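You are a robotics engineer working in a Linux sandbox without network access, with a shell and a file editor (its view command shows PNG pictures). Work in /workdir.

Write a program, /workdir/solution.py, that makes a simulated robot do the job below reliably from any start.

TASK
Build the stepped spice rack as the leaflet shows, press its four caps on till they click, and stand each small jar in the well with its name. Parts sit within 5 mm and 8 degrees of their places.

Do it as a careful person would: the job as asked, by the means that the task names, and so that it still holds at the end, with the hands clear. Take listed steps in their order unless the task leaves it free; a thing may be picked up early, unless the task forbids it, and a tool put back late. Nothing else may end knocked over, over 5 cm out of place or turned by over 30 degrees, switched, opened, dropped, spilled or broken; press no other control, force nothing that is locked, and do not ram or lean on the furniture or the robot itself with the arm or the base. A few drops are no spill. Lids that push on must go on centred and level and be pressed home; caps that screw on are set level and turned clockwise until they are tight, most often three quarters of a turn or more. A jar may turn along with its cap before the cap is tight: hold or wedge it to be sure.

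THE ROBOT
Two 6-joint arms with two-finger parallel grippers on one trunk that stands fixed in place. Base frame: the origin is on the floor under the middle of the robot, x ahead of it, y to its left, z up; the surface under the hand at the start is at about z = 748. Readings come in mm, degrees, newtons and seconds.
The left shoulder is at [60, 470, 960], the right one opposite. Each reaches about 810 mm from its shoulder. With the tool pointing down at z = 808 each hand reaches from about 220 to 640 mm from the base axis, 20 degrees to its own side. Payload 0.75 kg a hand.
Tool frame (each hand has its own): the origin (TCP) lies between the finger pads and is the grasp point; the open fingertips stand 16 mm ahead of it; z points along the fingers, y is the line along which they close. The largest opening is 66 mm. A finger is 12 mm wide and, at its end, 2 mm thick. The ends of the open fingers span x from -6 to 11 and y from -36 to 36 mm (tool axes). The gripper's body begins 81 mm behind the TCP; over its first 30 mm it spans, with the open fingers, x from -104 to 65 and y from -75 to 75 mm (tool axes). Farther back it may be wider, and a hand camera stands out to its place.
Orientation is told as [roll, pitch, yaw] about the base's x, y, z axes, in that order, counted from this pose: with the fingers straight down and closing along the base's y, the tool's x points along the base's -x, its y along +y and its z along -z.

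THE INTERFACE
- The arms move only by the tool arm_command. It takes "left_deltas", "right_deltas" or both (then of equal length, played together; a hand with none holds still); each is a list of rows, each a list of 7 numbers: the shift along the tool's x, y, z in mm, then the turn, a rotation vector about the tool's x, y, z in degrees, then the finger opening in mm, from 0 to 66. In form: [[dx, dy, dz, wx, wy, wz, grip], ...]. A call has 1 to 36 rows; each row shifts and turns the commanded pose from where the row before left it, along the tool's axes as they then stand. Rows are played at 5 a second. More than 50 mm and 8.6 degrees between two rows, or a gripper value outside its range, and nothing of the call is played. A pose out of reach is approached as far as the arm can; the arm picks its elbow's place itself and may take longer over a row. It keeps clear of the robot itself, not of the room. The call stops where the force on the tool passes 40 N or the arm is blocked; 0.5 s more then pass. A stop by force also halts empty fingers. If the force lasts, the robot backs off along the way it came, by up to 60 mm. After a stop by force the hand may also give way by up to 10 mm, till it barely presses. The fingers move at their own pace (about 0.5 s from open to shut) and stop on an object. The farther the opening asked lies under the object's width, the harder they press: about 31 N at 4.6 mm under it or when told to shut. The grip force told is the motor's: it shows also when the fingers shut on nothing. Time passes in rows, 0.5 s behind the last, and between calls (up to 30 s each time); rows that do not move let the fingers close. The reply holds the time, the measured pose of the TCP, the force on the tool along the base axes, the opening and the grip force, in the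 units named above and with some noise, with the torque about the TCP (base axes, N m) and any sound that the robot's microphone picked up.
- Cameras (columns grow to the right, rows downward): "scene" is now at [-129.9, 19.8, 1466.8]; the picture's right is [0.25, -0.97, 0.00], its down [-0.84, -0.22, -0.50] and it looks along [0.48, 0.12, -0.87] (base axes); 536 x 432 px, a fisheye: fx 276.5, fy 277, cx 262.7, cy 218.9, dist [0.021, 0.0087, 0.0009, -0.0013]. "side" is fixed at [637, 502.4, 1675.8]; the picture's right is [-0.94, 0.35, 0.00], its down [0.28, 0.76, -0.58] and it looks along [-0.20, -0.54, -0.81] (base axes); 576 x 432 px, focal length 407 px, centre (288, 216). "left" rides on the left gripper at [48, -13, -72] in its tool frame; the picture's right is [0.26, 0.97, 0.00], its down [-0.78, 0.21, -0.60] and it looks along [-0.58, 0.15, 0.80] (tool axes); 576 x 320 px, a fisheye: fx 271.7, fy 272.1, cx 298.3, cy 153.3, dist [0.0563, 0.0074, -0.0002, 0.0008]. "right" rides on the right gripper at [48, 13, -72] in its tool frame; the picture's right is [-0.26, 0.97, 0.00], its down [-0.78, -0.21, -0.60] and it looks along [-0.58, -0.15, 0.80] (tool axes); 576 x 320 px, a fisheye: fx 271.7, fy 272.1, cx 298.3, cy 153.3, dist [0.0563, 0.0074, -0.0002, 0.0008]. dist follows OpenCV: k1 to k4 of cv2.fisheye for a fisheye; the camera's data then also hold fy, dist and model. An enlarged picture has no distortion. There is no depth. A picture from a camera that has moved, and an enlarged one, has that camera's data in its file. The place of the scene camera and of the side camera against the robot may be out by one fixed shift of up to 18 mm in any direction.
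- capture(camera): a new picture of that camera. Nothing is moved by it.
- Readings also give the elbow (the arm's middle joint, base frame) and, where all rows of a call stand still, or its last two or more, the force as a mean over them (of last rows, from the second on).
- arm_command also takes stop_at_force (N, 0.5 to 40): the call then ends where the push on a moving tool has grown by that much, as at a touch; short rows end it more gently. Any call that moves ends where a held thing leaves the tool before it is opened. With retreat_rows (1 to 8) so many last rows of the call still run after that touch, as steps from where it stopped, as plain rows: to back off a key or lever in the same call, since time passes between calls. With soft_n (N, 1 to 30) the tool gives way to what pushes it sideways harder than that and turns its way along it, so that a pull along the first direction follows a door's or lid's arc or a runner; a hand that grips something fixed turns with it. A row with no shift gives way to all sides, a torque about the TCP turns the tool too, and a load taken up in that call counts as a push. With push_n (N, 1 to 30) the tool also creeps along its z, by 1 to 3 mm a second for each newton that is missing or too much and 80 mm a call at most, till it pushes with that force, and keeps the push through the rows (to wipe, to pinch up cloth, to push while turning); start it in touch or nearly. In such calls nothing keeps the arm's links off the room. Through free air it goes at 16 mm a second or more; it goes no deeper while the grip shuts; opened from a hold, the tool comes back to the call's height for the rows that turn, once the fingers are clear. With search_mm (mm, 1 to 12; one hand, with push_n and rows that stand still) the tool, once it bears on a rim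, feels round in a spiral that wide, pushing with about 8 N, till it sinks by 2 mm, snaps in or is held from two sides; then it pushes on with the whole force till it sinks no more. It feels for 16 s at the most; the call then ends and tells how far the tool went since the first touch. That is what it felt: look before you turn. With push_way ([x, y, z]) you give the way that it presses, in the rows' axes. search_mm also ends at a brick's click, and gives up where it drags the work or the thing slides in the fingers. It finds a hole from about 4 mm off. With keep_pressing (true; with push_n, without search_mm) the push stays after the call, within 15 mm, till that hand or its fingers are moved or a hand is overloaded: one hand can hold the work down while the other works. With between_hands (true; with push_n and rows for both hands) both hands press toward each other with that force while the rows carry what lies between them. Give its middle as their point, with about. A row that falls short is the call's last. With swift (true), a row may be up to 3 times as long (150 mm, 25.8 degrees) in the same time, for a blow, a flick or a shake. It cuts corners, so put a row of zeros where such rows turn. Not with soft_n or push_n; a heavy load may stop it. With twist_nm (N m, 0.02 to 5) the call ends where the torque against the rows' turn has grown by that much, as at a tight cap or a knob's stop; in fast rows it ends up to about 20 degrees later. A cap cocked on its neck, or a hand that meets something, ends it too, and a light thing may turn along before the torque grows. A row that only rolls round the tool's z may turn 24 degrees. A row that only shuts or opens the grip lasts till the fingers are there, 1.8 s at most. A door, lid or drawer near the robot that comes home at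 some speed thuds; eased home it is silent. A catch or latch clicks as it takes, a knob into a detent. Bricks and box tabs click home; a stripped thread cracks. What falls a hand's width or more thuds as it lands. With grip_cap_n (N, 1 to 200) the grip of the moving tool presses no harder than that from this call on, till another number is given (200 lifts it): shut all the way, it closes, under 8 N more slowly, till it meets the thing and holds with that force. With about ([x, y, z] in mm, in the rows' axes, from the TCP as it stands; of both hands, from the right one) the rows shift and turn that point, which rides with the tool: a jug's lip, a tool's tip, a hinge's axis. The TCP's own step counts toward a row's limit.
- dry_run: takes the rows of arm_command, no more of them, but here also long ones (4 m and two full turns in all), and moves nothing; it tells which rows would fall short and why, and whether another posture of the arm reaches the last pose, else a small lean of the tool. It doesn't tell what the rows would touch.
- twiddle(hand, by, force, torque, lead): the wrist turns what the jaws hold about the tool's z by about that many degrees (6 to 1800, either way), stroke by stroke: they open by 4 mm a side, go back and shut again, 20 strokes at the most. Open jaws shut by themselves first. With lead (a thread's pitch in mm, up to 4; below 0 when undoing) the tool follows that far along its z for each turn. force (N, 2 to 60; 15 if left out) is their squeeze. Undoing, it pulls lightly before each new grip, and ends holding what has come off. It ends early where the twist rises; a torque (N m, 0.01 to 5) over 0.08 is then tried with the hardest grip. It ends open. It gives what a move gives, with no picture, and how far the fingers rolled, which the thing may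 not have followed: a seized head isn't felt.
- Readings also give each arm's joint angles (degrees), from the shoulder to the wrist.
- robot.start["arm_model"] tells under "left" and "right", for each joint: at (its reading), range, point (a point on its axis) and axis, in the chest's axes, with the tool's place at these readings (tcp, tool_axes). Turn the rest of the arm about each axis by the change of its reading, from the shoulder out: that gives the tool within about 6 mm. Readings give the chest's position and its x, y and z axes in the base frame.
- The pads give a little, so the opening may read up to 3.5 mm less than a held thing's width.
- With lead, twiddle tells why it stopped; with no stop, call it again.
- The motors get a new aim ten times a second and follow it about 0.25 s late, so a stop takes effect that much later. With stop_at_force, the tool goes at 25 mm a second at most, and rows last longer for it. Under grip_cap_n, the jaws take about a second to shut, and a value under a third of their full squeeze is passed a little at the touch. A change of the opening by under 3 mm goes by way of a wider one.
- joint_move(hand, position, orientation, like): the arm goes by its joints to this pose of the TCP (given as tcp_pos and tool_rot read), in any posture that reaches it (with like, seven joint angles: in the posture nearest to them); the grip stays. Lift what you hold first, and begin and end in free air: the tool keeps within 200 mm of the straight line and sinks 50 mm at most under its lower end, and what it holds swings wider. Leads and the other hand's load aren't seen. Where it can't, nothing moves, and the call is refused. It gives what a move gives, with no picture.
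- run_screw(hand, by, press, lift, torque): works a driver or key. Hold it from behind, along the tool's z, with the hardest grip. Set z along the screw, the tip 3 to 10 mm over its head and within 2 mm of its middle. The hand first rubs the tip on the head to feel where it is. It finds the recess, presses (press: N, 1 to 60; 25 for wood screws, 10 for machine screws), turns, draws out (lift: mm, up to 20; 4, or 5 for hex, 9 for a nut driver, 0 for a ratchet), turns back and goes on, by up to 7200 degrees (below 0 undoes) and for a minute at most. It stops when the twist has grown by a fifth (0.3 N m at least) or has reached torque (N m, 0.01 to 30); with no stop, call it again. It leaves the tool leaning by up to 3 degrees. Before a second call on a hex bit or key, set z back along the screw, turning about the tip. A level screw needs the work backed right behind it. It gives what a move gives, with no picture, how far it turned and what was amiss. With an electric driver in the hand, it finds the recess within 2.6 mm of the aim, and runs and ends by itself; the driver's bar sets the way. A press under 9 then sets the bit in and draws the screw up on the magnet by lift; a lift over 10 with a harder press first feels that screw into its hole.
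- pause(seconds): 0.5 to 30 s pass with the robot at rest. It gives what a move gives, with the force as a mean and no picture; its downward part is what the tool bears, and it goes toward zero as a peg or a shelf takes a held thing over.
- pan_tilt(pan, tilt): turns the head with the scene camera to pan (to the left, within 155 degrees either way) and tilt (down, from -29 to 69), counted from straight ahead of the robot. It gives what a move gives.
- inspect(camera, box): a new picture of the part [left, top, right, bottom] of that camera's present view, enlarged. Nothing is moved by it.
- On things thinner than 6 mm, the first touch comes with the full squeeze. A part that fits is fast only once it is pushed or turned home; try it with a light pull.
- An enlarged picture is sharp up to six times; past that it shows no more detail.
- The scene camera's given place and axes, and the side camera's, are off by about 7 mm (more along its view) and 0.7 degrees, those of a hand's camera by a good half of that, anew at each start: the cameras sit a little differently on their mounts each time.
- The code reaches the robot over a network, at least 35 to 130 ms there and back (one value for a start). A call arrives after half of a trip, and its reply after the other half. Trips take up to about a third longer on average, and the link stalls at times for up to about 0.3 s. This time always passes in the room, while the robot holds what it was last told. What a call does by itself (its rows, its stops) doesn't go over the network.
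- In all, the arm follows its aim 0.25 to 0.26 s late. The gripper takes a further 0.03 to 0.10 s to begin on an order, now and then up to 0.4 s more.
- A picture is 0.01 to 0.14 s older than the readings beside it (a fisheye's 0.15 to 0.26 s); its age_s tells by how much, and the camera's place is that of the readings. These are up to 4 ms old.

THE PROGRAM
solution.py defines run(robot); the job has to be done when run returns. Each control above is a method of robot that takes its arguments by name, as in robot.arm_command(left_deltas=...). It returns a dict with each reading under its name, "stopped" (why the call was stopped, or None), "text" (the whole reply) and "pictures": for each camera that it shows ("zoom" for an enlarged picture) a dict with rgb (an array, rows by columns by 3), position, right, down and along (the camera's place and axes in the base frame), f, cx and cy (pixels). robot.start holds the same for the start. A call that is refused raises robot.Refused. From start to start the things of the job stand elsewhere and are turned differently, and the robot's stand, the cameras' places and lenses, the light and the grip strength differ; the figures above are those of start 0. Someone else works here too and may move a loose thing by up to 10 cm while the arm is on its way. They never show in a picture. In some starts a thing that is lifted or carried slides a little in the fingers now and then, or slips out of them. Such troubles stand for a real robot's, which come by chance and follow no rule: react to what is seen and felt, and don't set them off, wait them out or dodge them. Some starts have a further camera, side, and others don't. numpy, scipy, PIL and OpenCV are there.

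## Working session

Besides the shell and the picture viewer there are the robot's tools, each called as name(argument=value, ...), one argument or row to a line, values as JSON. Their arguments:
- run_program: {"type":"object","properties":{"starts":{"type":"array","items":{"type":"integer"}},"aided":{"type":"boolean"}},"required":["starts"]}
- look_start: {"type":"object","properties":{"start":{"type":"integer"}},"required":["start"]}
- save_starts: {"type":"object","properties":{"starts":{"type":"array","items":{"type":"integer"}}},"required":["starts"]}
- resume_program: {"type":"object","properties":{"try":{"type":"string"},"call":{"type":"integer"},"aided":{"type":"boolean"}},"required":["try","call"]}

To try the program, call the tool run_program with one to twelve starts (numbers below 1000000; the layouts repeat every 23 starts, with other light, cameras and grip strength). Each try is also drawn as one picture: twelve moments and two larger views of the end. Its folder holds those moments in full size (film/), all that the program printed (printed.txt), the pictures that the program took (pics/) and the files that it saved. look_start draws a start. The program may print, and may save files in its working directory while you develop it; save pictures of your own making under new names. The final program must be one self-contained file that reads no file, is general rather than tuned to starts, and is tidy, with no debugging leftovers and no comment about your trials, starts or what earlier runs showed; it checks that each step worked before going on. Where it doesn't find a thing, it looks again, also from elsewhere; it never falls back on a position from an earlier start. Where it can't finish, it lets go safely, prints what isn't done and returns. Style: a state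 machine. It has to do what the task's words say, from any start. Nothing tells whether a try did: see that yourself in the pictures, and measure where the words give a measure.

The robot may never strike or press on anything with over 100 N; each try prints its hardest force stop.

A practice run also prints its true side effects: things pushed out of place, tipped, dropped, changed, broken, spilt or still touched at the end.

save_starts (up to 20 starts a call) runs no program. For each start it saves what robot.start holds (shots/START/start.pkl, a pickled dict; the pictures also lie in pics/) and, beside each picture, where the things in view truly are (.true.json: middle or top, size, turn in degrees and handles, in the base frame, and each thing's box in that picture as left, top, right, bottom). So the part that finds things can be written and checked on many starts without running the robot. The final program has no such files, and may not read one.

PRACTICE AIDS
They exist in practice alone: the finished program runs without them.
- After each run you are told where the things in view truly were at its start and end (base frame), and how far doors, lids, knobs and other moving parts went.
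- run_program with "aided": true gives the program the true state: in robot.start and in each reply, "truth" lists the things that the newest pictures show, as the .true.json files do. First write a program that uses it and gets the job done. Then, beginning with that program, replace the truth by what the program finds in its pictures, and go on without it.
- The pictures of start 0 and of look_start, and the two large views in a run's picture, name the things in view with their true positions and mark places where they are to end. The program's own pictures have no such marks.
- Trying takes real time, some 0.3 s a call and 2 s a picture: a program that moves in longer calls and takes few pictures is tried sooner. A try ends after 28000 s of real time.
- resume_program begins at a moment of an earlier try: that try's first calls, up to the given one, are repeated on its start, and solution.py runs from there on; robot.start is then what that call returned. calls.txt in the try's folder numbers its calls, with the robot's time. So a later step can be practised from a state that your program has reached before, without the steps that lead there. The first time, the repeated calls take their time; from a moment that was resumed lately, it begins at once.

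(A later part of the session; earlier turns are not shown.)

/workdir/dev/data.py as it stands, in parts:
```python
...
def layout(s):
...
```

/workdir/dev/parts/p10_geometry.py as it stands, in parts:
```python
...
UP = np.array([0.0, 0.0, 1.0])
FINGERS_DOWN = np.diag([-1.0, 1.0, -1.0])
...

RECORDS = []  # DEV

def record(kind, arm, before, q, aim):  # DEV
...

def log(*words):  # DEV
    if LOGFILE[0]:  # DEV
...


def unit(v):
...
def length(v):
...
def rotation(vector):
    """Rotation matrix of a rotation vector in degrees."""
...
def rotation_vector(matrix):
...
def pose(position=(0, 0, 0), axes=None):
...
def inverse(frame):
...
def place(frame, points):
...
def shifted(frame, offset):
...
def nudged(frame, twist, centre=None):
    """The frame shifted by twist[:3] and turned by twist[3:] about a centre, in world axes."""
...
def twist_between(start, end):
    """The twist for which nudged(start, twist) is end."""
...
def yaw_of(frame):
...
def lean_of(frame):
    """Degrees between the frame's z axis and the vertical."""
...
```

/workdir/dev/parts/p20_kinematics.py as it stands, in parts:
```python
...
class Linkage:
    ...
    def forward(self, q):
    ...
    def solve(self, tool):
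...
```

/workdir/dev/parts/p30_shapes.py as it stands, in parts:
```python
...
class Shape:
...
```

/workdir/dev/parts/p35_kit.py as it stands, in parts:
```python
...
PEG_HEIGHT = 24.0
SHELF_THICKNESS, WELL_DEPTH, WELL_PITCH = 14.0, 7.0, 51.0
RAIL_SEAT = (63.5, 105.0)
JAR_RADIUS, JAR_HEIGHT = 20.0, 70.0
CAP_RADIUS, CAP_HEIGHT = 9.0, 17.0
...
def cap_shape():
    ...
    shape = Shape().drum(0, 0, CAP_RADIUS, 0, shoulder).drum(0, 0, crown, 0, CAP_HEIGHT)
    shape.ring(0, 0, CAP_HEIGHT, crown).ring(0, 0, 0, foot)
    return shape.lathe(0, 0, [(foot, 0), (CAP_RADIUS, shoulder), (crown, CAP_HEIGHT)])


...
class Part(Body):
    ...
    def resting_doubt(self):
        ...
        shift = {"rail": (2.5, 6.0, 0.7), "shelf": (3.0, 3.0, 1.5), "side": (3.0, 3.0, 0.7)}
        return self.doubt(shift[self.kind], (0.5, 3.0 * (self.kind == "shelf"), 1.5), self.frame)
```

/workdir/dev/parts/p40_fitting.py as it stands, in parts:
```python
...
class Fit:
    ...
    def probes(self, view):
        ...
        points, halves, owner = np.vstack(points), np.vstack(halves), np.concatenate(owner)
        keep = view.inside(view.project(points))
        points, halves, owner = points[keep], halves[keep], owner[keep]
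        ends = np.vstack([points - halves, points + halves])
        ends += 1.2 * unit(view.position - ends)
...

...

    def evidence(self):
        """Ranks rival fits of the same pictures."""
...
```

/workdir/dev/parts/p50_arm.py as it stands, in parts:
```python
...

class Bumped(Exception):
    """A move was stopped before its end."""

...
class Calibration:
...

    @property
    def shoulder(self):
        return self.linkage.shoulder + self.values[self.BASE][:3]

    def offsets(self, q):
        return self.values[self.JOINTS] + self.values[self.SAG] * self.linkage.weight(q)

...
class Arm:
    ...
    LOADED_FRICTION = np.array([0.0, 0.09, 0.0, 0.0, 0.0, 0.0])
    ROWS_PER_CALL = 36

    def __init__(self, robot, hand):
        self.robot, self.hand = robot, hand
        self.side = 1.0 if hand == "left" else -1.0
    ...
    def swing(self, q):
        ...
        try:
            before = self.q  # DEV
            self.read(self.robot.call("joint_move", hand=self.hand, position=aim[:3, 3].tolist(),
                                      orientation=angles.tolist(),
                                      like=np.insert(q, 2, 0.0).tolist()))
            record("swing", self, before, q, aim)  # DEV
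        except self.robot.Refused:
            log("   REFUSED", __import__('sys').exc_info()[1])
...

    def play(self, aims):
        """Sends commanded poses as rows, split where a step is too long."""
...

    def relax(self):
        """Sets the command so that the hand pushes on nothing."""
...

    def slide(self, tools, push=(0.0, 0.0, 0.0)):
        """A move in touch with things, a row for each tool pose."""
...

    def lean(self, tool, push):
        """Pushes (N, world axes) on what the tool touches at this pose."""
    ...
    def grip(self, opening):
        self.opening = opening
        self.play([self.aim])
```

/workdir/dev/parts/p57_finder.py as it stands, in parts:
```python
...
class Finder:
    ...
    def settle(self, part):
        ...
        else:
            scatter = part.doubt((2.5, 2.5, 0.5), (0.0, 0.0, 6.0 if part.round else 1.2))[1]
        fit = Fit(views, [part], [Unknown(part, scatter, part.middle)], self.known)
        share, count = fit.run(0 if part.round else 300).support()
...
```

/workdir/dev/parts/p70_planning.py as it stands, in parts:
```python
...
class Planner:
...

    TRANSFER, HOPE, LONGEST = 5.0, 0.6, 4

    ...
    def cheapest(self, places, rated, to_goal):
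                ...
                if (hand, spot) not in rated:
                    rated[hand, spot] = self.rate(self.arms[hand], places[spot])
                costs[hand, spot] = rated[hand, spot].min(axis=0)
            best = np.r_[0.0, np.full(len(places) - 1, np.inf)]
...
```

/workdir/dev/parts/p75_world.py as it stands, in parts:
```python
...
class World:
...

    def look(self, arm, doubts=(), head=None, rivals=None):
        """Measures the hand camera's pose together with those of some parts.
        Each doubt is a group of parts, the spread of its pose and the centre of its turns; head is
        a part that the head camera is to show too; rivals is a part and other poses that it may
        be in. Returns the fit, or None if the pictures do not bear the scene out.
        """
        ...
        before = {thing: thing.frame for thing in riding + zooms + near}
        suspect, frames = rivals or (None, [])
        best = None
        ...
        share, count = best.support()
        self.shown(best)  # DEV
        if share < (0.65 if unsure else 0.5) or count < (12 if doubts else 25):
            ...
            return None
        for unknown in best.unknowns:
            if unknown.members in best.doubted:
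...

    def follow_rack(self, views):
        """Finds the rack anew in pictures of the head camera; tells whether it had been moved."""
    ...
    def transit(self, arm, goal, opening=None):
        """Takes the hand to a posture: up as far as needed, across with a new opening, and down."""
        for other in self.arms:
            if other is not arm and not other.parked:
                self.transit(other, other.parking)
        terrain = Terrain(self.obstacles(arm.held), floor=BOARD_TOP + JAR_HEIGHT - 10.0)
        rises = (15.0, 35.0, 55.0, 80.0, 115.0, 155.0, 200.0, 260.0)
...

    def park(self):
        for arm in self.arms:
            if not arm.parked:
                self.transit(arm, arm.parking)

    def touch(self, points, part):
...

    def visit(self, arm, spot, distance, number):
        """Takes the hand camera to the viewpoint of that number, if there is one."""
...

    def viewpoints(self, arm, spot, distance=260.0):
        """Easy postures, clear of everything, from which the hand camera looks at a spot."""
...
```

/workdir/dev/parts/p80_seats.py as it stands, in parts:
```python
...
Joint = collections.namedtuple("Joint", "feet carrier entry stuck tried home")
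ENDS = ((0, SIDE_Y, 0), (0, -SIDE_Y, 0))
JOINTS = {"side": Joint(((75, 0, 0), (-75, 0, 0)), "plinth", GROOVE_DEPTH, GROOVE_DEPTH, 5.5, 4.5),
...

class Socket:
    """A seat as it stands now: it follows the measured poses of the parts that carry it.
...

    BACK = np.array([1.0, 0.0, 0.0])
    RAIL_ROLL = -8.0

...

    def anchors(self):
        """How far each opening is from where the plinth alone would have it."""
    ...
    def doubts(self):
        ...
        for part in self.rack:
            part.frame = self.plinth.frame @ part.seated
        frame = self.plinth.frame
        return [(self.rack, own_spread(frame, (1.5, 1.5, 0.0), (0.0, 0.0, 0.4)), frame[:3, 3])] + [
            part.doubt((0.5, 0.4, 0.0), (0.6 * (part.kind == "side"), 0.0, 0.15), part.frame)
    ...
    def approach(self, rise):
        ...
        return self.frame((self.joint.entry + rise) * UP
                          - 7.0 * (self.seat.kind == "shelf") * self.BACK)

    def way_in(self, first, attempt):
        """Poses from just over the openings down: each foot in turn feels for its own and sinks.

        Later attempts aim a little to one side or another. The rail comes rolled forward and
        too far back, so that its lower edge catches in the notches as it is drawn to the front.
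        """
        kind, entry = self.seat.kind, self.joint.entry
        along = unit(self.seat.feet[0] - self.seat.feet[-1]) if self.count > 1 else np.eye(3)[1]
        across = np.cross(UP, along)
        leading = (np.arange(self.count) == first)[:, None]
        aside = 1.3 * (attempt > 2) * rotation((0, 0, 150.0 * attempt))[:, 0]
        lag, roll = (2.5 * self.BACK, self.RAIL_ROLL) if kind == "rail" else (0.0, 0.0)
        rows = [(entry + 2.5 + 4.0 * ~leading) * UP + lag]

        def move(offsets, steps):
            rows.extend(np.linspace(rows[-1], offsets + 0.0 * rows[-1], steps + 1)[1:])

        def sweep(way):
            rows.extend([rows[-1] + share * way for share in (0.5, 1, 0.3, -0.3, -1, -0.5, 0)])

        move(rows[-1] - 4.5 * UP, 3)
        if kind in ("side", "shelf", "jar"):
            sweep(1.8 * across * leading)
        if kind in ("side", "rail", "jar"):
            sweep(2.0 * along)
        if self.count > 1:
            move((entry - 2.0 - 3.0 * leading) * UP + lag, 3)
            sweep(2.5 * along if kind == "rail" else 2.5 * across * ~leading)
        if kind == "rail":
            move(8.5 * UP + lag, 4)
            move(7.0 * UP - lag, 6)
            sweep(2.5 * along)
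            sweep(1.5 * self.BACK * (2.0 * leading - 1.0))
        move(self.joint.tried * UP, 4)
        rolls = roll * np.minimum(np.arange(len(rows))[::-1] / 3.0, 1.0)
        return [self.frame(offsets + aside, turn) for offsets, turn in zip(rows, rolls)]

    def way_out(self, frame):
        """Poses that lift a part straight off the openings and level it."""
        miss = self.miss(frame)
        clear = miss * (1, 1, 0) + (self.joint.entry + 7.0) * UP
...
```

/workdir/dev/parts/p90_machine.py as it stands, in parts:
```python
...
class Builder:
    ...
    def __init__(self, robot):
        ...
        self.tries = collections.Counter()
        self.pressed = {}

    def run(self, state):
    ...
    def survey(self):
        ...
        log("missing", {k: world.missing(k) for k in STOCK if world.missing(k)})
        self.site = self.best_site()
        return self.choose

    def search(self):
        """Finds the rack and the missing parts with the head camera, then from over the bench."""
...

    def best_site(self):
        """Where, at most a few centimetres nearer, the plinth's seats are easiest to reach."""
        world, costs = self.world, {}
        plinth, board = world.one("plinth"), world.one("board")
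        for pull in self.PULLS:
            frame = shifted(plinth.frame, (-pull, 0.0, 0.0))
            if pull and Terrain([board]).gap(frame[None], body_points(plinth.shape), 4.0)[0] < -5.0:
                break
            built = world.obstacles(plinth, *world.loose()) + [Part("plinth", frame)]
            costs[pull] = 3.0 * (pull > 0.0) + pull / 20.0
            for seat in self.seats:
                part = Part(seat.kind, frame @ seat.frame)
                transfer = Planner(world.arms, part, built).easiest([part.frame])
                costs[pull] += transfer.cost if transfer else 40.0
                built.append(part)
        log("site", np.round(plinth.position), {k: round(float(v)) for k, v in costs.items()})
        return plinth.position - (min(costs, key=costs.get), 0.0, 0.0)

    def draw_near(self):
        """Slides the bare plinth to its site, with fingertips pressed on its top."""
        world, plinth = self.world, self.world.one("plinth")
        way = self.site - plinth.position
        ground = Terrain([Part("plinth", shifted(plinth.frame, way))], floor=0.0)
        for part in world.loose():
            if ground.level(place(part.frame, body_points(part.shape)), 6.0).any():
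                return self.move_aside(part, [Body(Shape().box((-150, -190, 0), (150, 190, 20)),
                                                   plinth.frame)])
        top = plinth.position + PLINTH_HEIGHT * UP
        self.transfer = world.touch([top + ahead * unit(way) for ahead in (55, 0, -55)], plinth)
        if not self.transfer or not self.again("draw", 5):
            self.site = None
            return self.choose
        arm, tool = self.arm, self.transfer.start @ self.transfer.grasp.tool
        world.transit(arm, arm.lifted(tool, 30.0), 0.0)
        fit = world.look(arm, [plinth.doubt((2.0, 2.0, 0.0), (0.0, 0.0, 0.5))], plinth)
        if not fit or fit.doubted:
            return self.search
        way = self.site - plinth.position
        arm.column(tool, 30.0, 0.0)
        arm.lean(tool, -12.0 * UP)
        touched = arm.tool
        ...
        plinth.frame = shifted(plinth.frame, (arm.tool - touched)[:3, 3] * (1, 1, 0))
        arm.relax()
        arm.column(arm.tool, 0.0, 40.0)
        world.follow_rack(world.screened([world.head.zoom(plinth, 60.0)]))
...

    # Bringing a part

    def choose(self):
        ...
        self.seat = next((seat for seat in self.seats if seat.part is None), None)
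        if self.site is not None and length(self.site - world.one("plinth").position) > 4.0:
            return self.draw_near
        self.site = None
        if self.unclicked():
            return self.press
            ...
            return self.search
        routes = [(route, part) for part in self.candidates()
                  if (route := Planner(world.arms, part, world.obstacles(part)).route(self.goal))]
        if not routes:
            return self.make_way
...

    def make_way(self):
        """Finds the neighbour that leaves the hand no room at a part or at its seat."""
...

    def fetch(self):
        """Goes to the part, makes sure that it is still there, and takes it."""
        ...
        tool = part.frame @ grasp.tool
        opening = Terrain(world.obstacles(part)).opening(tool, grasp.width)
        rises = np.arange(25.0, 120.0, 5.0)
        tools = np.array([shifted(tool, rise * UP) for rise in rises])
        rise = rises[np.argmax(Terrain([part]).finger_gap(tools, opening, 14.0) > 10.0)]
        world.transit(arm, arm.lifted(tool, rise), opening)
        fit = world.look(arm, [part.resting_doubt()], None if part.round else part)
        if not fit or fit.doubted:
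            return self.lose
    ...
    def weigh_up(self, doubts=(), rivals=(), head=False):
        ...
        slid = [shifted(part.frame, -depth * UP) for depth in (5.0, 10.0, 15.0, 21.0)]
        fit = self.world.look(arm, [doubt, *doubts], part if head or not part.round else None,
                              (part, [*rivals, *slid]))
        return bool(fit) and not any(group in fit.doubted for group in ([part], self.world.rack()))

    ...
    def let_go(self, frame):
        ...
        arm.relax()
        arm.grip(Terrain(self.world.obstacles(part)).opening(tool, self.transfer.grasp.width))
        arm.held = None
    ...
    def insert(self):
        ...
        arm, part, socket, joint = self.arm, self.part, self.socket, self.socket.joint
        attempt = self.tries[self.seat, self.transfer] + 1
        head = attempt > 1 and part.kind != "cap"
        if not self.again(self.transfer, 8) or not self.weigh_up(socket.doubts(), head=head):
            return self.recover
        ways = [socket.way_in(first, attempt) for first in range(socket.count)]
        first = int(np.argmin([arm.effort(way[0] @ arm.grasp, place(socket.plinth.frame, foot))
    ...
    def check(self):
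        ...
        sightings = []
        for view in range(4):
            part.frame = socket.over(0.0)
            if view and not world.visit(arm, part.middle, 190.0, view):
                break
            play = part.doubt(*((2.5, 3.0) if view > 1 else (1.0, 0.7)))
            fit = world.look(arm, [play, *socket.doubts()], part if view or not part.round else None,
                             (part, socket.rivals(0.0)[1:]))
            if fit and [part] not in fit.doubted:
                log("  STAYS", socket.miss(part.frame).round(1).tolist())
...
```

View /workdir/v/m.jpg

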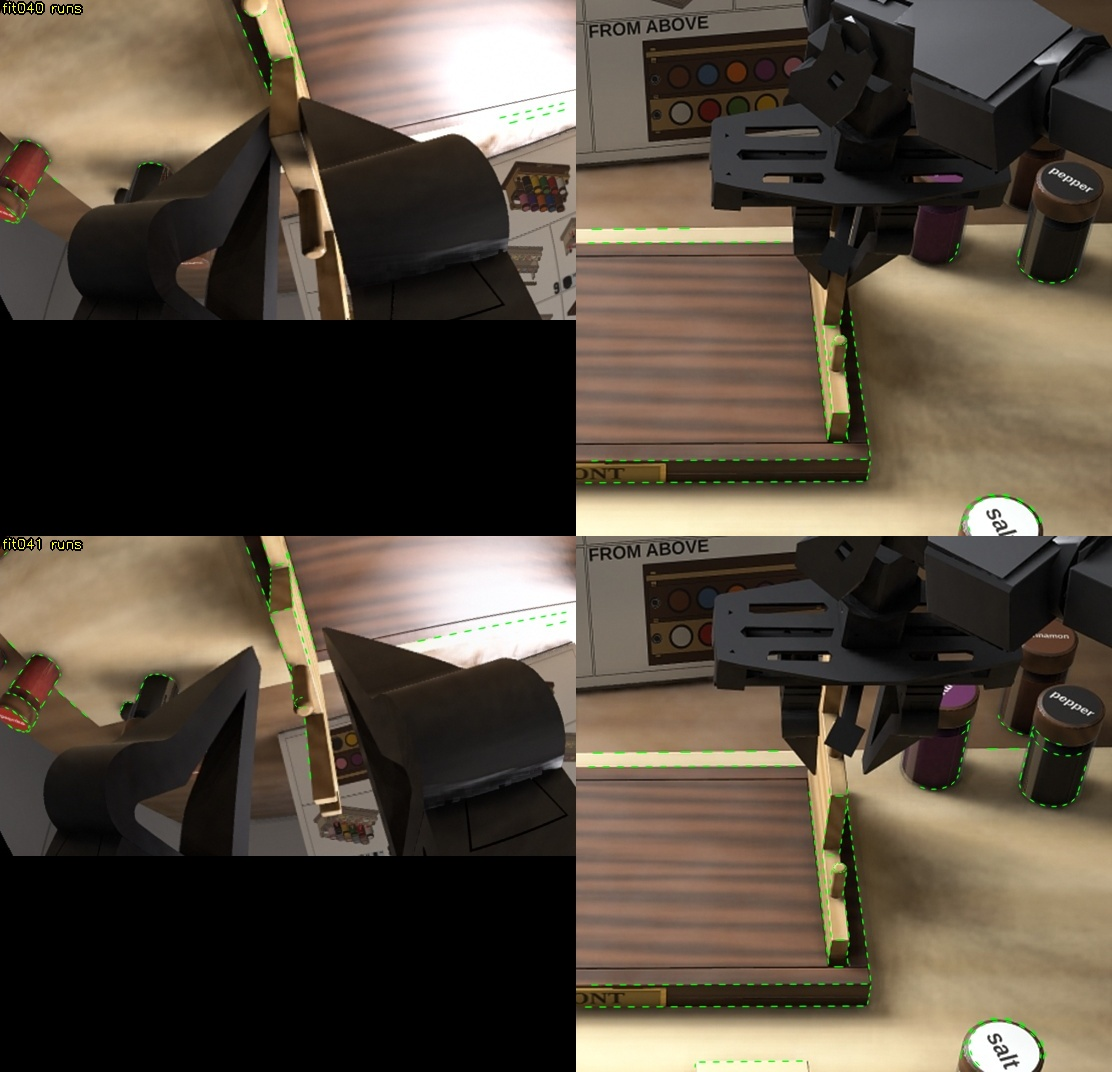

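```bash
cd /workdir/dev; cp -r parts parts_025; cat sub.py; cat > e1.py <<'E'
from sub import sub
# --- arm: split follow/play so both arms can move together
sub('p50_arm.py',
(('    def play(self, aims):','    def relax(self):'),
'''    def rows(self, aims):
        """The rows that lead the command through these poses, split where a step is too long."""
        rows = []
        for aim in aims:
            twist = twist_between(self.aim, aim)
            count = math.ceil(max(length(twist[:3]) / 49.0, length(twist[3:]) / 8.4, 1e-6))
            for stop in [nudged(self.aim, twist * k / count) for k in range(1, count)] + [aim]:
                step = inverse(self.aim) @ stop
                rows.append([*step[:3, 3].tolist(), *rotation_vector(step[:3, :3]).tolist(),
                             float(self.opening)])
                self.aim = stop
        return rows

    def aims(self, path, push=(0.0, 0.0, 0.0)):
        """The commands that take the joints along a path, with a push (N, world axes) at the tool."""
        if not np.isfinite(path).all():
            raise Bumped("out of reach")
        q, lead, aims = self.q, self.linkage.solve(self.aim) - self.q, []
        friction = lead - self.lead(q, np.zeros(6))
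        for target in path:
            give = self.yielding(target, np.asarray(push))
            way = np.where(np.abs(target - q) < 0.02, target - q + give, target - q)
            lead = self.lead(target, np.zeros(6))
            most = self.lead(target, np.ones(6)) - lead
            friction = np.clip(friction + 2.0 * most * way / 0.16, -most, most)
            aims.append(self.linkage.forward(target + lead + friction + give))
            q = target
        return aims

    def play(self, aims):
        send({self: self.rows(aims)})

    def follow(self, path):
        """Moves through joint readings, a row each."""
        self.play(self.aims(path))

'''),
(('    def slide(self, tools','    def lean('),
'''    def path(self, tools):
        return np.array([self.calibration.joints(tool) for tool in tools])

    def slide(self, tools):
        """A move in touch with things, a row for each tool pose."""
        self.follow(self.path(tools))

'''),
('    ROWS_PER_CALL = 36\n',''),
('            before = self.q  # DEV\n',''),
('            record("swing", self, before, q, aim)  # DEV\n',''),
('''        self.opening = opening
        self.play([self.aim])
''','''        self.opening = opening
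        self.play([self.aim])


def send(rows):
    """Plays the rows of one arm, or as many rows of each arm together."""
    robot, count = next(iter(rows)).robot, min(map(len, rows.values()))
    for first in range(0, count, ROWS_PER_CALL):
        reply = robot.call("arm_command", **{arm.hand + "_deltas": own[first:first + ROWS_PER_CALL]
                                             for arm, own in rows.items()})
        for arm in rows:
            arm.read(reply)
            arm.aim = arm.reading if reply["stopped"] else arm.aim
        if reply["stopped"]:
            raise Bumped(reply["stopped"])
'''),
('class Bumped(Exception):','ROWS_PER_CALL = 36\n\n\nclass Bumped(Exception):'),
)
sub('p10_geometry.py',(('RECORDS = []  # DEV','def log('),''))
sub('p40_fitting.py',
('''        keep = view.inside(view.project(points))
''','''        keep = view.inside(view.project(points))
        keep &= np.linalg.norm(points - view.position, axis=1) > self.NEAREST
'''),
('    PITCH = 14.0\n','    PITCH = 14.0\n    NEAREST = 45.0\n'),
('''    def evidence(self):''','''    def merit(self, unknown):
        """Ranks rival poses of some bodies."""
        share, count = self.support(*unknown.members)
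        return share * count / (count + 1.0) + 0.5 * self.weakest(unknown)

    def better_pose(self, unknown, frames):
        """The pose, fitted from one of these, that suits a body clearly better than its own."""
        body = unknown.members[0]
        own, others = body.frame, [other for other in self.screens if other is not body]
        best = self.merit(unknown) + 0.1, None
        log("      own %.2f" % best[0], "%.2f %d w%.2f" % (*self.support(body), self.weakest(unknown)))
        for frame in frames:
            body.frame = frame
            rival = Unknown(body, unknown.scatter, unknown.centre)
            fit = Fit(self.views, [body], [rival], others).run(200)
            log("      rival %.2f" % fit.merit(rival), "%.2f %d w%.2f" % (*fit.support(), fit.weakest(rival)), twist_between(own, body.frame).round(1).tolist()) if fit.merit(rival) > best[0] - 0.2 else 0  # DEV
            if fit.merit(rival) > best[0]:
                best = fit.merit(rival), body.frame
        body.frame = own
        return best[1]

    def evidence(self):'''))
sub('p75_world.py',
(('        suspect, frames = rivals or (None, [])','        self.shown(best)'),
'''
        def fitted(frames):
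            restore(frames)
            unknowns = [Unknown(*doubt) for doubt in doubts]
            unknowns.append(Unknown(riding, np.linalg.cholesky(prior)))
            unknowns += [Unknown(zoom, spread(0.5)) for zoom in zooms]
            return Fit([view] + zooms, near, unknowns).run(*((4000, 8) if unsure else (800, 1)))

        fit = fitted(before)
        if rivals:
            unknown, part = fit.unknowns[0], doubts[0][0][0]
            if not part.round or fit.merit(unknown) < 1.1:
                frame = fit.better_pose(unknown, rivals)
                fit = fit if frame is None else fitted({**before, part: frame})
        fit.doubted = [unknown.members for unknown in fit.unknowns[:len(doubts)]
                       if not fit.bears_out(unknown)]
        share, count = fit.support()
'''),
('self.shown(best)','self.shown(fit)'),
(('        for unknown in best.unknowns:','    def follow_rack'),
'''        for unknown in fit.unknowns:
            if unknown.members in fit.doubted:
                fit.drop(unknown)
        covariance = fit.unknowns[len(doubts)].covariance
        arm.calibration.learn(arm.q, view.frame, np.linalg.inv(covariance) - np.linalg.inv(prior))
        if arm.held and [arm.held] not in fit.doubted:
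            arm.grasp = inverse(arm.held.frame) @ arm.tool
        return fit

'''),
('head=None, rivals=None):','head=None, rivals=()):'),
('''a part that the head camera is to show too; rivals is a part and other poses that it may
        be in. Returns''','''a part that the head camera is to show too; rivals are other poses that the first doubted
        part may be in. Returns'''),
('''        """Takes the hand to a posture: up as far as needed, across with a new opening, and down."""
        for other in self.arms:
            if other is not arm and not other.parked:
                self.transit(other, other.parking)
''','''        """Takes one hand to a posture, with the other out of its way."""
        self.park(arm)
        self.move(arm, goal, opening)

    def move(self, arm, goal, opening=None):
        """Goes up as far as needed, across with a new opening, and down."""
'''),
('''    def park(self):
        for arm in self.arms:
            if not arm.parked:
                self.transit(arm, arm.parking)
''','''    def park(self, *busy):
        for arm in self.arms:
            if arm not in busy and not arm.parked:
                self.move(arm, arm.parking)
'''),
(('    def visit(self','    def viewpoints'),
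'''    def visit(self, arm, spot, number, facing):
        """Takes the hand camera to one of its viewpoints, if it can to one along a direction."""
        options = self.viewpoints(arm, spot, 190.0) or self.viewpoints(arm, spot)
        sights = [arm.calibration.camera(arm.calibration.tool(q))[:3, 2] for q in options]
        square = np.abs(np.reshape(sights, (-1, 3)) @ facing)
        options = [q for q, share in zip(options, square) if share >= 0.75 * square.max()]
        if options:
            self.transit(arm, options[round(0.382 * number * len(options)) % len(options)],
                         FULL_OPENING)
        return bool(options)

'''))
sub('p35_kit.py',
('''        return self.doubt(shift[self.kind], (0.5, 3.0 * (self.kind == "shelf"), 1.5), self.frame)''',
'''        turn = {"rail": (0.5, 0.0, 1.5), "shelf": (0.5, 3.0, 1.5), "side": (2.0, 0.5, 1.5)}
        return self.doubt(shift[self.kind], turn[self.kind], self.frame)'''),
('shape.ring(0, 0, CAP_HEIGHT, crown).ring(0, 0, 0, foot)','shape.ring(0, 0, CAP_HEIGHT, crown).ring(0, 0, 0, foot)'))
sub('p57_finder.py',
('''        else:
            scatter = part.doubt((2.5''','''        elif part.kind == "side":
            scatter = own_spread(part.frame, (2.5, 3.5, 0.5), (2.0, 0.0, 1.2))
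        else:
            scatter = part.doubt((2.5'''))
sub('p70_planning.py',
('''                    rated[hand, spot] = self.rate(self.arms[hand], places[spot])
''','''                    care = self.CARE if to_goal and spot == 1 else 1.0
                    rated[hand, spot] = care * self.rate(self.arms[hand], places[spot])
'''),
('TRANSFER, HOPE, LONGEST = 5.0, 0.6, 4','TRANSFER, CARE, HOPE, LONGEST = 5.0, 2.0, 0.6, 4'))
sub('p80_seats.py',
(('    def way_in(self','    def way_out'),
'''    def way_in(self, first, attempt):
        """Poses from just over the openings down; later attempts aim a little off, this way or that."""
        kind, entry = self.seat.kind, self.joint.entry
        leading = (np.arange(self.count) == first)[:, None]
        if kind == "rail":
            path = self.rail_path(attempt)
        elif kind == "side":
            path = self.side_path(leading)
        else:
            path = Path((entry + 2.5 + 4.0 * ~leading) * UP).move(-4.5 * UP, 3)
        if kind == "shelf":
            path.sweep(1.8 * BACK * leading).move(-(3.0 + ~leading) * UP, 3)
            path.sweep(2.5 * BACK * ~leading)
        elif kind == "jar":
            path.sweep(1.8 * BACK).sweep(2.0 * LEFT)
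        path.move(self.joint.tried * UP - path.offsets[-1], 4)
        aside = 1.3 * (attempt > 2) * rotation((0, 0, 150.0 * attempt))[:, 0]
        return [self.frame(offsets + aside, roll) for offsets, roll in zip(path.offsets, path.rolls)]

    def side_path(self, leading):
        """One corner dips into the groove short of its end and is drawn there; the other follows."""
        ahead = BACK if leading[0, 0] else -BACK
        path = Path((self.joint.entry + 2.5 + 7.0 * ~leading) * UP - 3.5 * ahead)
        path.move(-5.0 * UP, 3).sweep(2.2 * LEFT).move(-2.5 * UP * leading, 1).move(6.5 * ahead, 4)
        return path.move(-7.0 * UP * ~leading - ahead, 3).sweep(2.2 * LEFT * ~leading)

    def rail_path(self, attempt):
        """The rail sinks halfway when lined up either lengthwise or across, and home when both.

        Lengthwise it is swept. Across, it comes rolled and too far back, so that its lower edge
        catches in the notches as it is drawn forward. The attempts take the two in turn first.
        """
        reach, across_first = min(2.0 + 1.2 * attempt, 7.0), attempt % 2 == 0
        off = 3.0 * LEFT * across_first
        path = Path(np.tile((self.joint.entry + 4.0) * UP + 3.0 * BACK + off, (2, 1)), self.RAIL_ROLL)
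        for across, drop in ((across_first, 6.5), (not across_first, 7.5)):
            path.move(-drop * UP, 3)
            if across:
                path.move(-(3.0 + reach) * BACK - 1.5 * UP, 6).move(reach * BACK - UP, 3, roll=0.0)
            else:
                path.move(-off - UP, 1).sweep(-reach * LEFT, -1.5 * UP)
        return path

'''),
('''    BACK = np.array([1.0, 0.0, 0.0])
''',''),('self.BACK','BACK'),
('ENDS = (','BACK, LEFT = np.eye(3)[:2]\nENDS = ('),
('''class Socket:''','''class Path:
    """The offsets of a part's feet from their places, and its roll, row by row."""

    def __init__(self, offsets, roll=0.0):
        self.offsets, self.rolls = [offsets], [roll]

    def move(self, change, steps, roll=None):
        start, rolled = self.offsets[-1], self.rolls[-1]
        self.offsets += [start + change * (step + 1) / steps for step in range(steps)]
        self.rolls += list(np.linspace(rolled, rolled if roll is None else roll, steps + 1)[1:])
        return self

    def sweep(self, way, change=0.0):
        """Once to and fro."""
        steps = 4 * round(0.6 + np.abs(way).max() / 1.8)
        self.move(change, steps)
        for step in range(1, steps):
            self.offsets[-1 - step] -= way * math.sin(2 * math.pi * step / steps)
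        return self


class Socket:'''),
('''    def anchors(self):''','''    @property
    def broadside(self):
        """The direction from which the heights of both feet show best; zero for a single foot."""
        return self.plinth.frame[:3, :3] @ unit(np.cross(UP, self.seat.feet[0] - self.seat.feet[-1]))

    def anchors(self):'''))
sub('p90_machine.py',
('''        self.site = self.best_site()
        return self.choose

    def search''','''        return self.choose

    def search'''),
('''        self.pressed = {}
''','''        self.pressed, self.sited = {}, False
'''),
(('    def best_site(self):','    # Bringing a part'),
'''    def best_site(self):
        """Where, at most a few centimetres nearer, the seats still empty are easiest to reach."""
        world, costs = self.world, {}
        plinth, board = world.one("plinth"), world.one("board")
        for pull in self.PULLS:
            frame = shifted(plinth.frame, (-pull, 0.0, 0.0))
            if pull and Terrain([board]).gap(frame[None], body_points(plinth.shape), 4.0)[0] < -5.0:
                break
            built = world.obstacles(*world.rack(), *world.loose()) + [Part("plinth", frame)]
            costs[pull] = 4.0 * (pull > 0.0) + pull / 20.0
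            for seat in self.seats:
                part = Part(seat.kind, frame @ seat.frame)
                if seat.part is None:
                    transfer = Planner(world.arms, part, built).easiest([part.frame])
                    costs[pull] += transfer.cost if transfer else 40.0
                built.append(part)
        log("site", np.round(plinth.position), {k: round(float(v)) for k, v in costs.items()})
        return plinth.position - (min(costs, key=costs.get), 0.0, 0.0)

    def draw_near(self):
        """Slides the plinth to its site, with a hand on each of the two sides."""
        world, plinth = self.world, self.world.one("plinth")
        self.site = self.best_site() if self.site is None else self.site
        way = self.site - plinth.position
        sides = sorted(world.rack()[1:], key=lambda side: -side.position[1])
        passed = [Part(part.kind, shifted(part.frame, -share * way))
                  for part in world.loose() for share in (0.5, 1.0)]
        self.sited = length(way) < 5.0 or not self.again("draw", 8)
        if self.sited:
            return self.choose
        ground = Terrain([Part("plinth", shifted(plinth.frame, way))], floor=0.0)
        for part in world.loose():
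            if ground.level(place(part.frame, body_points(part.shape)), 10.0).any():
                return self.move_aside(part, [Body(Shape().box((-150, -190, 0), (150, 190, 20)),
                                                   plinth.frame)])
        holds = [Planner([arm], side, world.obstacles(side) + passed).easiest([side.frame])
                 for arm, side in zip(world.arms, sides)]
        self.sited = not all(holds)
        if self.sited:
            return self.choose
        log("DRAW", way, [(hold.cost, hold.grasp.tool[:3, 3].round()) for hold in holds])
        for hold, side in zip(holds, sides):
            arm, tool = hold.arm, side.frame @ hold.grasp.tool
            opening, rise = self.clearances(side, tool, hold.grasp.width)
            world.move(arm, arm.lifted(tool, rise), opening)
            fit = world.look(arm, [world.rack_doubt()])
            if not fit or fit.doubted:
                return self.recover
            arm.column(side.frame @ hold.grasp.tool, rise, 0.0)
        self.pull(self.site - plinth.position)
        log("  left to go", self.site - plinth.position, yaw_of(plinth.frame))
        return self.draw_near

    def pull(self, way):
        """Both hands shut on the rack, slide it and let go; then it is found anew."""
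        world = self.world
        openings, starts = ([getattr(arm, name) for arm in world.arms] for name in ("opening", "tool"))
        for arm in world.arms:
            arm.grip(0.0)
        paths = [arm.path([shifted(tool, share * way) for share in np.linspace(0.0, 1.0, 12)])
                 for arm, tool in zip(world.arms, starts)]
        send({arm: arm.rows(arm.aims(path, 3.0 * unit(way) - 1.5 * UP))
              for arm, path in zip(world.arms, paths)})
        gone = np.mean([(arm.tool - tool)[:3, 3] for arm, tool in zip(world.arms, starts)], axis=0)
        log("  drawn", [((arm.tool - tool)[:3, 3].round(1), arm.width) for arm, tool in zip(world.arms, starts)])
        restore({part: shifted(part.frame, gone * (1, 1, 0)) for part in world.rack()})
        for arm, opening in zip(world.arms, openings):
            arm.grip(opening)
        for arm in world.arms:
            arm.column(arm.tool, 0.0, 35.0)
        world.park()
        world.follow_rack(world.screened([world.head.zoom(world.one("plinth"), 60.0)]))

'''),
('''        if self.site is not None and length(self.site - world.one("plinth").position) > 4.0:
            return self.draw_near
        self.site = None
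''','''        if self.seat and self.seat.kind == "shelf" and not self.sited:
            return self.draw_near
'''),
('''        routes = [(route, part) for part in self.candidates()
                  if (route := Planner(world.arms, part, world.obstacles(part)).route(self.goal))]
''','''        routes = [(route, part) for part in self.candidates() if (route := self.route(part))]
'''),
('''    def make_way(self):''','''    def route(self, part):
        """The transfers that take a part to the present seat, if possible in a hold not yet tried."""
        fresh = [grasp for grasp in GRASPS[part.kind] if self.tries[self.seat, grasp] < 3]
        arms, others = self.world.arms, self.world.obstacles(part)
        route = Planner(arms, part, others, fresh).route(self.goal)
        if not route and fresh != GRASPS[part.kind]:
            route = Planner(arms, part, others).route(self.goal)
        return route

    def make_way(self):'''),
('''        opening = Terrain(world.obstacles(part)).opening(tool, grasp.width)
        rises = np.arange(25.0, 120.0, 5.0)
        tools = np.array([shifted(tool, rise * UP) for rise in rises])
        rise = rises[np.argmax(Terrain([part]).finger_gap(tools, opening, 14.0) > 10.0)]
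        world.transit(arm, arm.lifted(tool, rise), opening)
        fit = world.look(arm, [part.resting_doubt()], None if part.round else part)
''','''        opening, rise = self.clearances(part, tool, grasp.width)
        world.transit(arm, arm.lifted(tool, rise), opening)
        suspect = part.kind == "cap" and (self.tries[self.seat, "fetch"] > 2 or not part.upright)
        flipped = part.frame @ pose(CAP_HEIGHT * UP, FINGERS_DOWN)
        fit = world.look(arm, [part.resting_doubt()], None if part.round else part,
                         [flipped] * suspect)
'''),
('''    def fetch(self):''','''    def clearances(self, part, tool, width):
        """The opening with which to come at a part, and the rise at which the fingers are over it."""
        opening = Terrain(self.world.obstacles(part)).opening(tool, width)
        rises = np.arange(25.0, 120.0, 5.0)
        tools = np.array([shifted(tool, rise * UP) for rise in rises])
        return opening, rises[np.argmax(Terrain([part]).finger_gap(tools, opening, 14.0) > 10.0)]

    def fetch(self):'''),
('''        fit = self.world.look(arm, [doubt, *doubts], part if head or not part.round else None,
                              (part, [*rivals, *slid]))
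''','''        swung = [nudged(part.frame, np.r_[0, 0, 0, angle * arm.tool[:3, 1]], doubt[2])
                 for angle in (-9.0, -4.5, 4.5, 9.0)]
        fit = self.world.look(arm, [doubt, *doubts], part if head or not part.round else None,
                              [*rivals, *slid, *swung])
'''),
('''        arm.relax()
        arm.grip(Terrain''','''        arm.grip(Terrain'''),
('''        attempt = self.tries[self.seat, self.transfer] + 1
        head = attempt > 1 and part.kind != "cap"
        if not self.again(self.transfer, 8) or not self.weigh_up(socket.doubts(), head=head):
            return self.recover
''','''        self.tries.update([(self.seat, "insert"), (self.seat, self.transfer.grasp)])
        attempt = self.tries[self.seat, "insert"]
        head = attempt > 1 and part.kind != "cap"
        if not self.again(self.transfer, 6):
            return self.recover
        if not self.weigh_up(socket.doubts(), head=head):
            if not self.holding() or not self.again((self.transfer, "unseen"), 2):
                return self.recover
            arm.go(shifted(arm.tool, 6.0 * UP))
            return self.insert
'''),
('''        for view in range(4):
            part.frame = socket.over(0.0)
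            if view and not world.visit(arm, part.middle, 190.0, view):
                break
            play = part.doubt(*((2.5, 3.0) if view > 1 else (1.0, 0.7)))
            fit = world.look(arm, [play, *socket.doubts()], part if view or not part.round else None,
                             (part, socket.rivals(0.0)[1:]))
''','''        for number, view in enumerate(range(part.kind == "side", 4)):
            part.frame = socket.over(0.0)
            if view and not world.visit(arm, part.middle, view, socket.broadside):
                break
            play = part.doubt(*((2.5, 3.0) if number > 1 else (1.2, 0.9)))
            fit = world.look(arm, [play, *socket.doubts()], part if view or not part.round else None,
                             socket.rivals(0.0)[1:])
'''))
sub('p80_seats.py',
('''        frame = self.plinth.frame
        return [(self.rack, own_spread(frame, (1.5, 1.5, 0.0), (0.0, 0.0, 0.4)), frame[:3, 3])] + [
''','''        return [rack_doubt(self.rack)] + [
'''),
('class Path:','''def rack_doubt(rack):
    """How the plinth, with all that is on it, may have slid."""
    return rack, own_spread(rack[0].frame, (1.5, 1.5, 0.0), (0.0, 0.0, 0.4)), rack[0].position


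class Path:'''))
sub('p90_machine.py',('world.rack_doubt()','rack_doubt(world.rack())'))
E
python e1.py; sed -i "/records.pkl/d" exp.py; cat mock.py | head -70
```

```text
def sub(p,*pairs):
    p='/workdir/dev/parts/'+p; s=open(p).read()
    for a,b in pairs:
        if isinstance(a,tuple):
            i=s.index(a[0]); a=s[i:s.index(a[1],i)] if a[1] else s[i:]
        assert s.count(a)==1,(p,a,s.count(a)); s=s.replace(a,b)
    open(p,'w').write(s)
"""smoke test of the state machine with an ideal robot (no pictures)"""
from data import *
import sys,types,random
LOGFILE[0]=open('/tmp/mock%s.txt'%sys.argv[1],'w')
class R(FakeRobot):
    def __init__(s):
        super().__init__(); s.calls=0; s.leans=0
    def reply(s,arm,aim,text=''):
        q=arm.linkage.solve(aim); q=q-arm.lead(q,np.zeros(6)); T=arm.linkage.forward(q); s.calls+=1
        w=arm.opening
        if w==0 and B.transfer and B.transfer.grasp.width: w=B.transfer.grasp.width-2
        if STATE[0]=='press': text='heard: snap' if sys._getframe(4).f_code.co_name=='lean' else ''
        h=arm.hand
        return {h+'_tool_rot':Rotation.from_matrix(T[:3,:3]@FINGERS_DOWN).as_euler('xyz',degrees=True),h+'_tcp_pos':T[:3,3],h+'_width':w,h+'_wrist_force':[0,0,0],'stopped':None,'text':text,'time_s':s.calls}
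    def joint_move(s,hand,position,orientation,like):
        arm=B.world.arms[hand=='right']; return s.reply(arm,pose(position,Rotation.from_euler('xyz',orientation,degrees=True).as_matrix()@FINGERS_DOWN))
    def arm_command(s,**kw):
        arm=B.world.arms['right_deltas' in kw]; return s.reply(arm,arm.aim)
STATE=[None]; Arm.FRICTION=Arm.FRICTION*1e-3; Arm.LOADED_FRICTION=Arm.LOADED_FRICTION*0; Arm.GIVE=Arm.GIVE*1e-3
def cp(self,state): STATE[0]=state.__name__; log('['+state.__name__+']')
Builder.checkpoint=cp
def look(self,arm,doubts=(),head=None,rivals=None):
    if arm.held: arm.held.frame=arm.load
    if random.random()<P: return None
    return types.SimpleNamespace(doubted=[],views=[])
World.look=look; World.follow_rack=lambda s,v:False; World.refresh=lambda s,v,p:[]
def discover(self,*a):
    for p in ALL:
        if p not in self.parts: self.parts.append(p)
World.discover=discover; World.sift=discover; World.screened=lambda s,v:v; World.calibrate=lambda s,a,b:[]
P=float(sys.argv[2]) if len(sys.argv)>2 else 0
r=R(); B=Builder(r); W=B.world; W.parts=layout(int(sys.argv[1])); ALL=list(W.parts); W.one('plinth').seated=np.eye(4)
W.head=types.SimpleNamespace(zoom=lambda *a:None,tiles=lambda:[])
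for a in W.arms: a.swing(a.parking)
B.site=B.best_site(); B.run(B.choose); print(r.calls)
```

```bash
cd /workdir/dev; python - <<'E'
s=open('mock.py').read()
s=s.replace("_getframe(4)","_getframe(6)").replace("""        arm=B.world.arms['right_deltas' in kw]; return s.reply(arm,arm.aim)""","""        out={}
        [out.update(r) for r in list(map(lambda arm: s.reply(arm,arm.aim),[a for a in B.world.arms if a.hand+'_deltas' in kw]))]
        return out""").replace("B.site=B.best_site(); ","")
s=s.replace("'heard: snap' if sys._getframe(6).f_code.co_name=='lean' else ''","'heard: snap' if 'lean' in [f.name for f in __import__('traceback').extract_stack()] else ''")
open('mock.py','w').write(s)
E
(for l in 19 14 12 0 2 3 5 7 8 9 10 11; do echo -n "$l: "; python mock.py $l 2>&1 | tail -3 | tr '\n' ' '; echo; done > /tmp/a.txt) & (for l in 16 15 21 22 1 4 6 13 17 18 20; do echo -n "$l: "; python mock.py $l 2>&1 | tail -3| tr '\n' ' '; echo; done > /tmp/b.txt); wait; cat /tmp/a.txt /tmp/b.txt | cut -c1-200; grep -hE '^site|^DRAW|ASIDE' /tmp/mock{19,14,12,16,15,0,2,11}.txt | cut -c1-200
```

```text
19: Not done: right cap of the dark shelf, rail, rose jar, sumac jar, curry jar, poppy jar, cinnamon jar, pepper jar, turmeric jar, dill jar, paprika jar, salt jar 140 
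14: Not done: right cap of the dark shelf, rail, rose jar, sumac jar, curry jar, poppy jar, cinnamon jar, pepper jar, turmeric jar, dill jar, paprika jar, salt jar 149 
12: Not done: left cap of the light shelf, right cap of the light shelf, left cap of the dark shelf, right cap of the dark shelf, rail, rose jar, sumac jar, curry jar, poppy jar, cinnamon jar, pepper 
0: Not done: right cap of the dark shelf, rail, rose jar, sumac jar, curry jar, poppy jar, cinnamon jar, pepper jar, turmeric jar, dill jar, paprika jar, salt jar 141 
2: Not done: left cap of the dark shelf, right cap of the dark shelf, rail, rose jar, sumac jar, curry jar, poppy jar, cinnamon jar, pepper jar, turmeric jar, dill jar, paprika jar, salt jar 113 
3: Not done: left cap of the dark shelf, right cap of the dark shelf, rail, rose jar, sumac jar, curry jar, poppy jar, cinnamon jar, pepper jar, turmeric jar, dill jar, paprika jar, salt jar 107 
5: Not done: left cap of the dark shelf, right cap of the dark shelf, rail, rose jar, sumac jar, curry jar, poppy jar, cinnamon jar, pepper jar, turmeric jar, dill jar, paprika jar, salt jar 96 
7: Not done: right cap of the dark shelf, rail, rose jar, sumac jar, curry jar, poppy jar, cinnamon jar, pepper jar, turmeric jar, dill jar, paprika jar, salt jar 114 
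8: The rack is built and filled. 301 
9: Not done: right cap of the dark shelf, rail, rose jar, sumac jar, curry jar, poppy jar, cinnamon jar, pepper jar, turmeric jar, dill jar, paprika jar, salt jar 133 
10: Not done: right cap of the dark shelf, rail, rose jar, sumac jar, curry jar, poppy jar, cinnamon jar, pepper jar, turmeric jar, dill jar, paprika jar, salt jar 120 
11: The rack is built and filled. 278 
16: The rack is built and filled. 310 
15: Not done: right cap of the dark shelf, rail, rose jar, sumac jar, curry jar, poppy jar, cinnamon jar, pepper jar, turmeric jar, dill jar, paprika jar, salt jar 134 
21: Not done: right cap of the dark shelf, rail, rose jar, sumac jar, curry jar, poppy jar, cinnamon jar, pepper jar, turmeric jar, dill jar, paprika jar, salt jar 123 
22: The rack is built and filled. 282 
1: The rack is built and filled. 297 
4: Not done: left cap of the dark shelf, right cap of the dark shelf, rail, rose jar, sumac jar, curry jar, poppy jar, cinnamon jar, pepper jar, turmeric jar, dill jar, paprika jar, salt jar 97 
6: The rack is built and filled. 284 
13: Not done: right cap of the dark shelf, rail, rose jar, sumac jar, curry jar, poppy jar, cinnamon jar, pepper jar, turmeric jar, dill jar, paprika jar, salt jar 141 
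17: Not done: left cap of the dark shelf, right cap of the dark shelf, rail, rose jar, sumac jar, curry jar, poppy jar, cinnamon jar, pepper jar, turmeric jar, dill jar, paprika jar, salt jar 94 
18: Not done: right cap of the dark shelf, rail, rose jar, sumac jar, curry jar, poppy jar, cinnamon jar, pepper jar, turmeric jar, dill jar, paprika jar, salt jar 122 
20: Not done: right cap of the dark shelf, rail, rose jar, sumac jar, curry jar, poppy jar, cinnamon jar, pepper jar, turmeric jar, dill jar, paprika jar, salt jar 131 
site [606.  76. 760.] {0.0: 65, 20.0: 62, 30.0: 58, 41.0: 25}
DRAW [-41.   0.   0.] [(np.float64(0.34028541815254354), array([14.,  0., 59.])), (np.float64(2.706433883213713), array([-12.,   0.,  70.]))]
site [591.  95. 760.] {0.0: 54, 20.0: 21, 30.0: 18, 41.0: 16}
DRAW [-41.   0.   0.] [(np.float64(0.19753086419753085), array([14.,  0., 59.])), (np.float64(2.899617579453346), array([-12.,   0.,  70.]))]
site [618.  96. 760.] {0.0: 254, 20.0: 223, 30.0: 193, 41.0: 186}
ASIDE cap [473. 100. 760.] [('left', 440.0, 105.0)]
DRAW [-41.   0.   0.] [(np.float64(0.6365740317051835), array([42.,  0., 66.])), (np.float64(2.512238454116003), array([48., -0., 64.]))]
site [600.  40. 760.] {0.0: 93, 20.0: 62, 30.0: 32, 41.0: 23}
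DRAW [-41.   0.   0.] [(np.float64(0.4444444444444444), array([11.,  0., 59.])), (np.float64(1.475640603512713), array([-9.,  0., 72.]))]
ASIDE sumac [ 701. -386.  760.] [('right', 390.0, -520.0)]
site [490.  99. 760.] {0.0: 48, 20.0: 15, 30.0: 14}
DRAW [-30.   0.   0.] [(np.float64(0.6), array([34.,  0., 66.])), (np.float64(0.7975308641975308), array([39., -0., 67.]))]
ASIDE paprika [ 566. -362.  748.] [('right', 540.0, -470.0)]
site [550. -60. 760.] {0.0: 13, 20.0: 13, 30.0: 13, 41.0: 12}
ASIDE cap [ 425. -101.  769.] [('right', 362.0, -95.0)]
DRAW [-41.   0.   0.] [(np.float64(0.7803067988666963), array([11.,  0., 59.])), (np.float64(0.04938271604938271), array([17.,  0., 59.]))]
site [550.  40. 760.] {0.0: 14, 20.0: 15, 30.0: 14, 41.0: 12}
ASIDE salt [425. -61. 760.] [('right', 365.0, -120.0)]
DRAW [-41.   0.   0.] [(np.float64(0.0875007046734042), array([17.,  0., 59.])), (np.float64(0.47756771246002605), array([11.,  0., 59.]))]
site [544.  90. 760.] {0.0: 9, 20.0: 11, 30.0: 11, 41.0: 11}
```

```bash
cd /workdir/dev; tail -32 /tmp/mock17.txt | cut -c1-180
```

```text
  before closing [ 0.  0.  0. -0. -0.  0.]
  width 16.0
[carry]
[insert]
  hover miss 0 [[-0.0, -0.0, -0.0]]
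  felt [[-0.0, -0.0, -0.0]]
  IN? True [[-0.0, -0.0, -0.0]]
[check]
  STAYS [[-0.0, 0.0, 0.0]]
[choose]
[press]
PRESS right cap of the light shelf right 0.0 {'snap': 1}
  press 8.0 [-0.   -0.   -0.01] [0 0 0]
[choose]
[search]
[choose]
[search]
[choose]
[search]
[choose]
[search]
[choose]
[search]
[choose]
[search]
[choose]
[search]
[choose]
[search]
[choose]
[search]
[finish]
```

```bash
cd /workdir/dev; sed -n '/^def layout/,/^def [a-k]/p' data.py | head -30; python - <<'E'
from data import *
print([(l,sum(p.kind=='cap' for p in layout(l))) for l in range(23)])
E
```

```text
def layout(s):
    P=[Part(k,f,n) for k,f,n in pickle.load(open('/workdir/data/layout%d.pkl'%s,'rb'))]
    return P
[(0, 3), (1, 4), (2, 2), (3, 2), (4, 4), (5, 2), (6, 4), (7, 4), (8, 4), (9, 3), (10, 4), (11, 4), (12, 4), (13, 3), (14, 4), (15, 3), (16, 4), (17, 2), (18, 3), (19, 4), (20, 3), (21, 3), (22, 4)]
```

```bash
cd /workdir/dev; for l in 4 19 10; do grep -vE '^  |^\[(fetch|carry|insert|check|press)' /tmp/mock$l.txt | cut -c1-150 | sed -n '/cap of the light/,$p' | uniq | head -22 | tr '\n' '|' | sed 's/\[choose\]|//g' | tr '|' '\n'; echo; done; python - <<'E'
from data import *
for l in (4,19,10): print([(p.position.round().tolist(),round(lean_of(p.frame))) for p in layout(l) if p.kind=='cap'])
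E
```

```text
STEP left cap of the light shelf cost 11.9 [('right', 290.0, 5.0), ('left', 458.0, 235.0)] grasp [ 4.  0. 22.] tilt 0
STEP left cap of the light shelf cost 5.8 [('left', 458.0, 235.0)] grasp [ 4.  0. 22.] tilt 0
PRESS left cap of the light shelf left 0.0 {}
STEP right cap of the light shelf cost 13.5 [('right', 458.0, -55.0)] grasp [14.  0. 11.] tilt 60
PRESS right cap of the light shelf right 0.1 {'snap': 1}
[make_way]
[search]
[make_way]
[search]
[make_way]
[search]
[make_way]
[search]

STEP left cap of the light shelf cost 12.2 [('right', 393.0, -2.0), ('left', 528.0, 222.0)] grasp [ 2.  0. 23.] tilt 20
STEP left cap of the light shelf cost 5.9 [('left', 528.0, 222.0)] grasp [ 0.  0. 23.] tilt 20
PRESS left cap of the light shelf left 0.0 {}
STEP right cap of the light shelf cost 5.9 [('right', 518.0, -67.0)] grasp [ 0.  0. 23.] tilt 20
PRESS right cap of the light shelf right 0.4 {'snap': 1}
STEP left cap of the dark shelf cost 12.9 [('left', 591.0, 220.0)] grasp [13.  0. 15.] tilt 45
PRESS left cap of the dark shelf left 0.1 {'snap': 2}
[make_way]
[search]
[make_way]
[search]
[make_way]
[search]

STEP left cap of the light shelf cost 11.9 [('right', 501.0, 83.0)] grasp [-4.  0. 22.] tilt 40
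PRESS left cap of the light shelf left 0.1 {}
STEP right cap of the light shelf cost 14.8 [('right', 418.0, -472.0), ('right', 501.0, -207.0)] grasp [-14.   0.  13.] tilt 50
STEP right cap of the light shelf cost 7.0 [('right', 501.0, -207.0)] grasp [-6.  0. 21.] tilt 50
PRESS right cap of the light shelf right 0.0 {'snap': 1}
STEP left cap of the dark shelf cost 17.9 [('right', 356.0, -47.0), ('left', 564.0, 83.0)] grasp [-14.   0.  13.] tilt 60
STEP left cap of the dark shelf cost 8.2 [('left', 564.0, 83.0)] grasp [14.  0. 11.] tilt 60
PRESS left cap of the dark shelf left 0.9 {'snap': 2}
[make_way]
[search]
[make_way]
[search]

[([524.0, -367.0, 757.0], 90), ([310.0, -152.0, 760.0], 0), ([797.0, 148.0, 757.0], 90), ([816.0, 195.0, 757.0], 90)]
[([489.0, -118.0, 760.0], 0), ([362.0, -408.0, 748.0], 0), ([355.0, -322.0, 748.0], 0), ([414.0, -134.0, 769.0], 90)]
[([318.0, -336.0, 748.0], 0), ([459.0, -505.0, 769.0], 90), ([374.0, -486.0, 769.0], 90), ([628.0, -437.0, 760.0], 0)]
```

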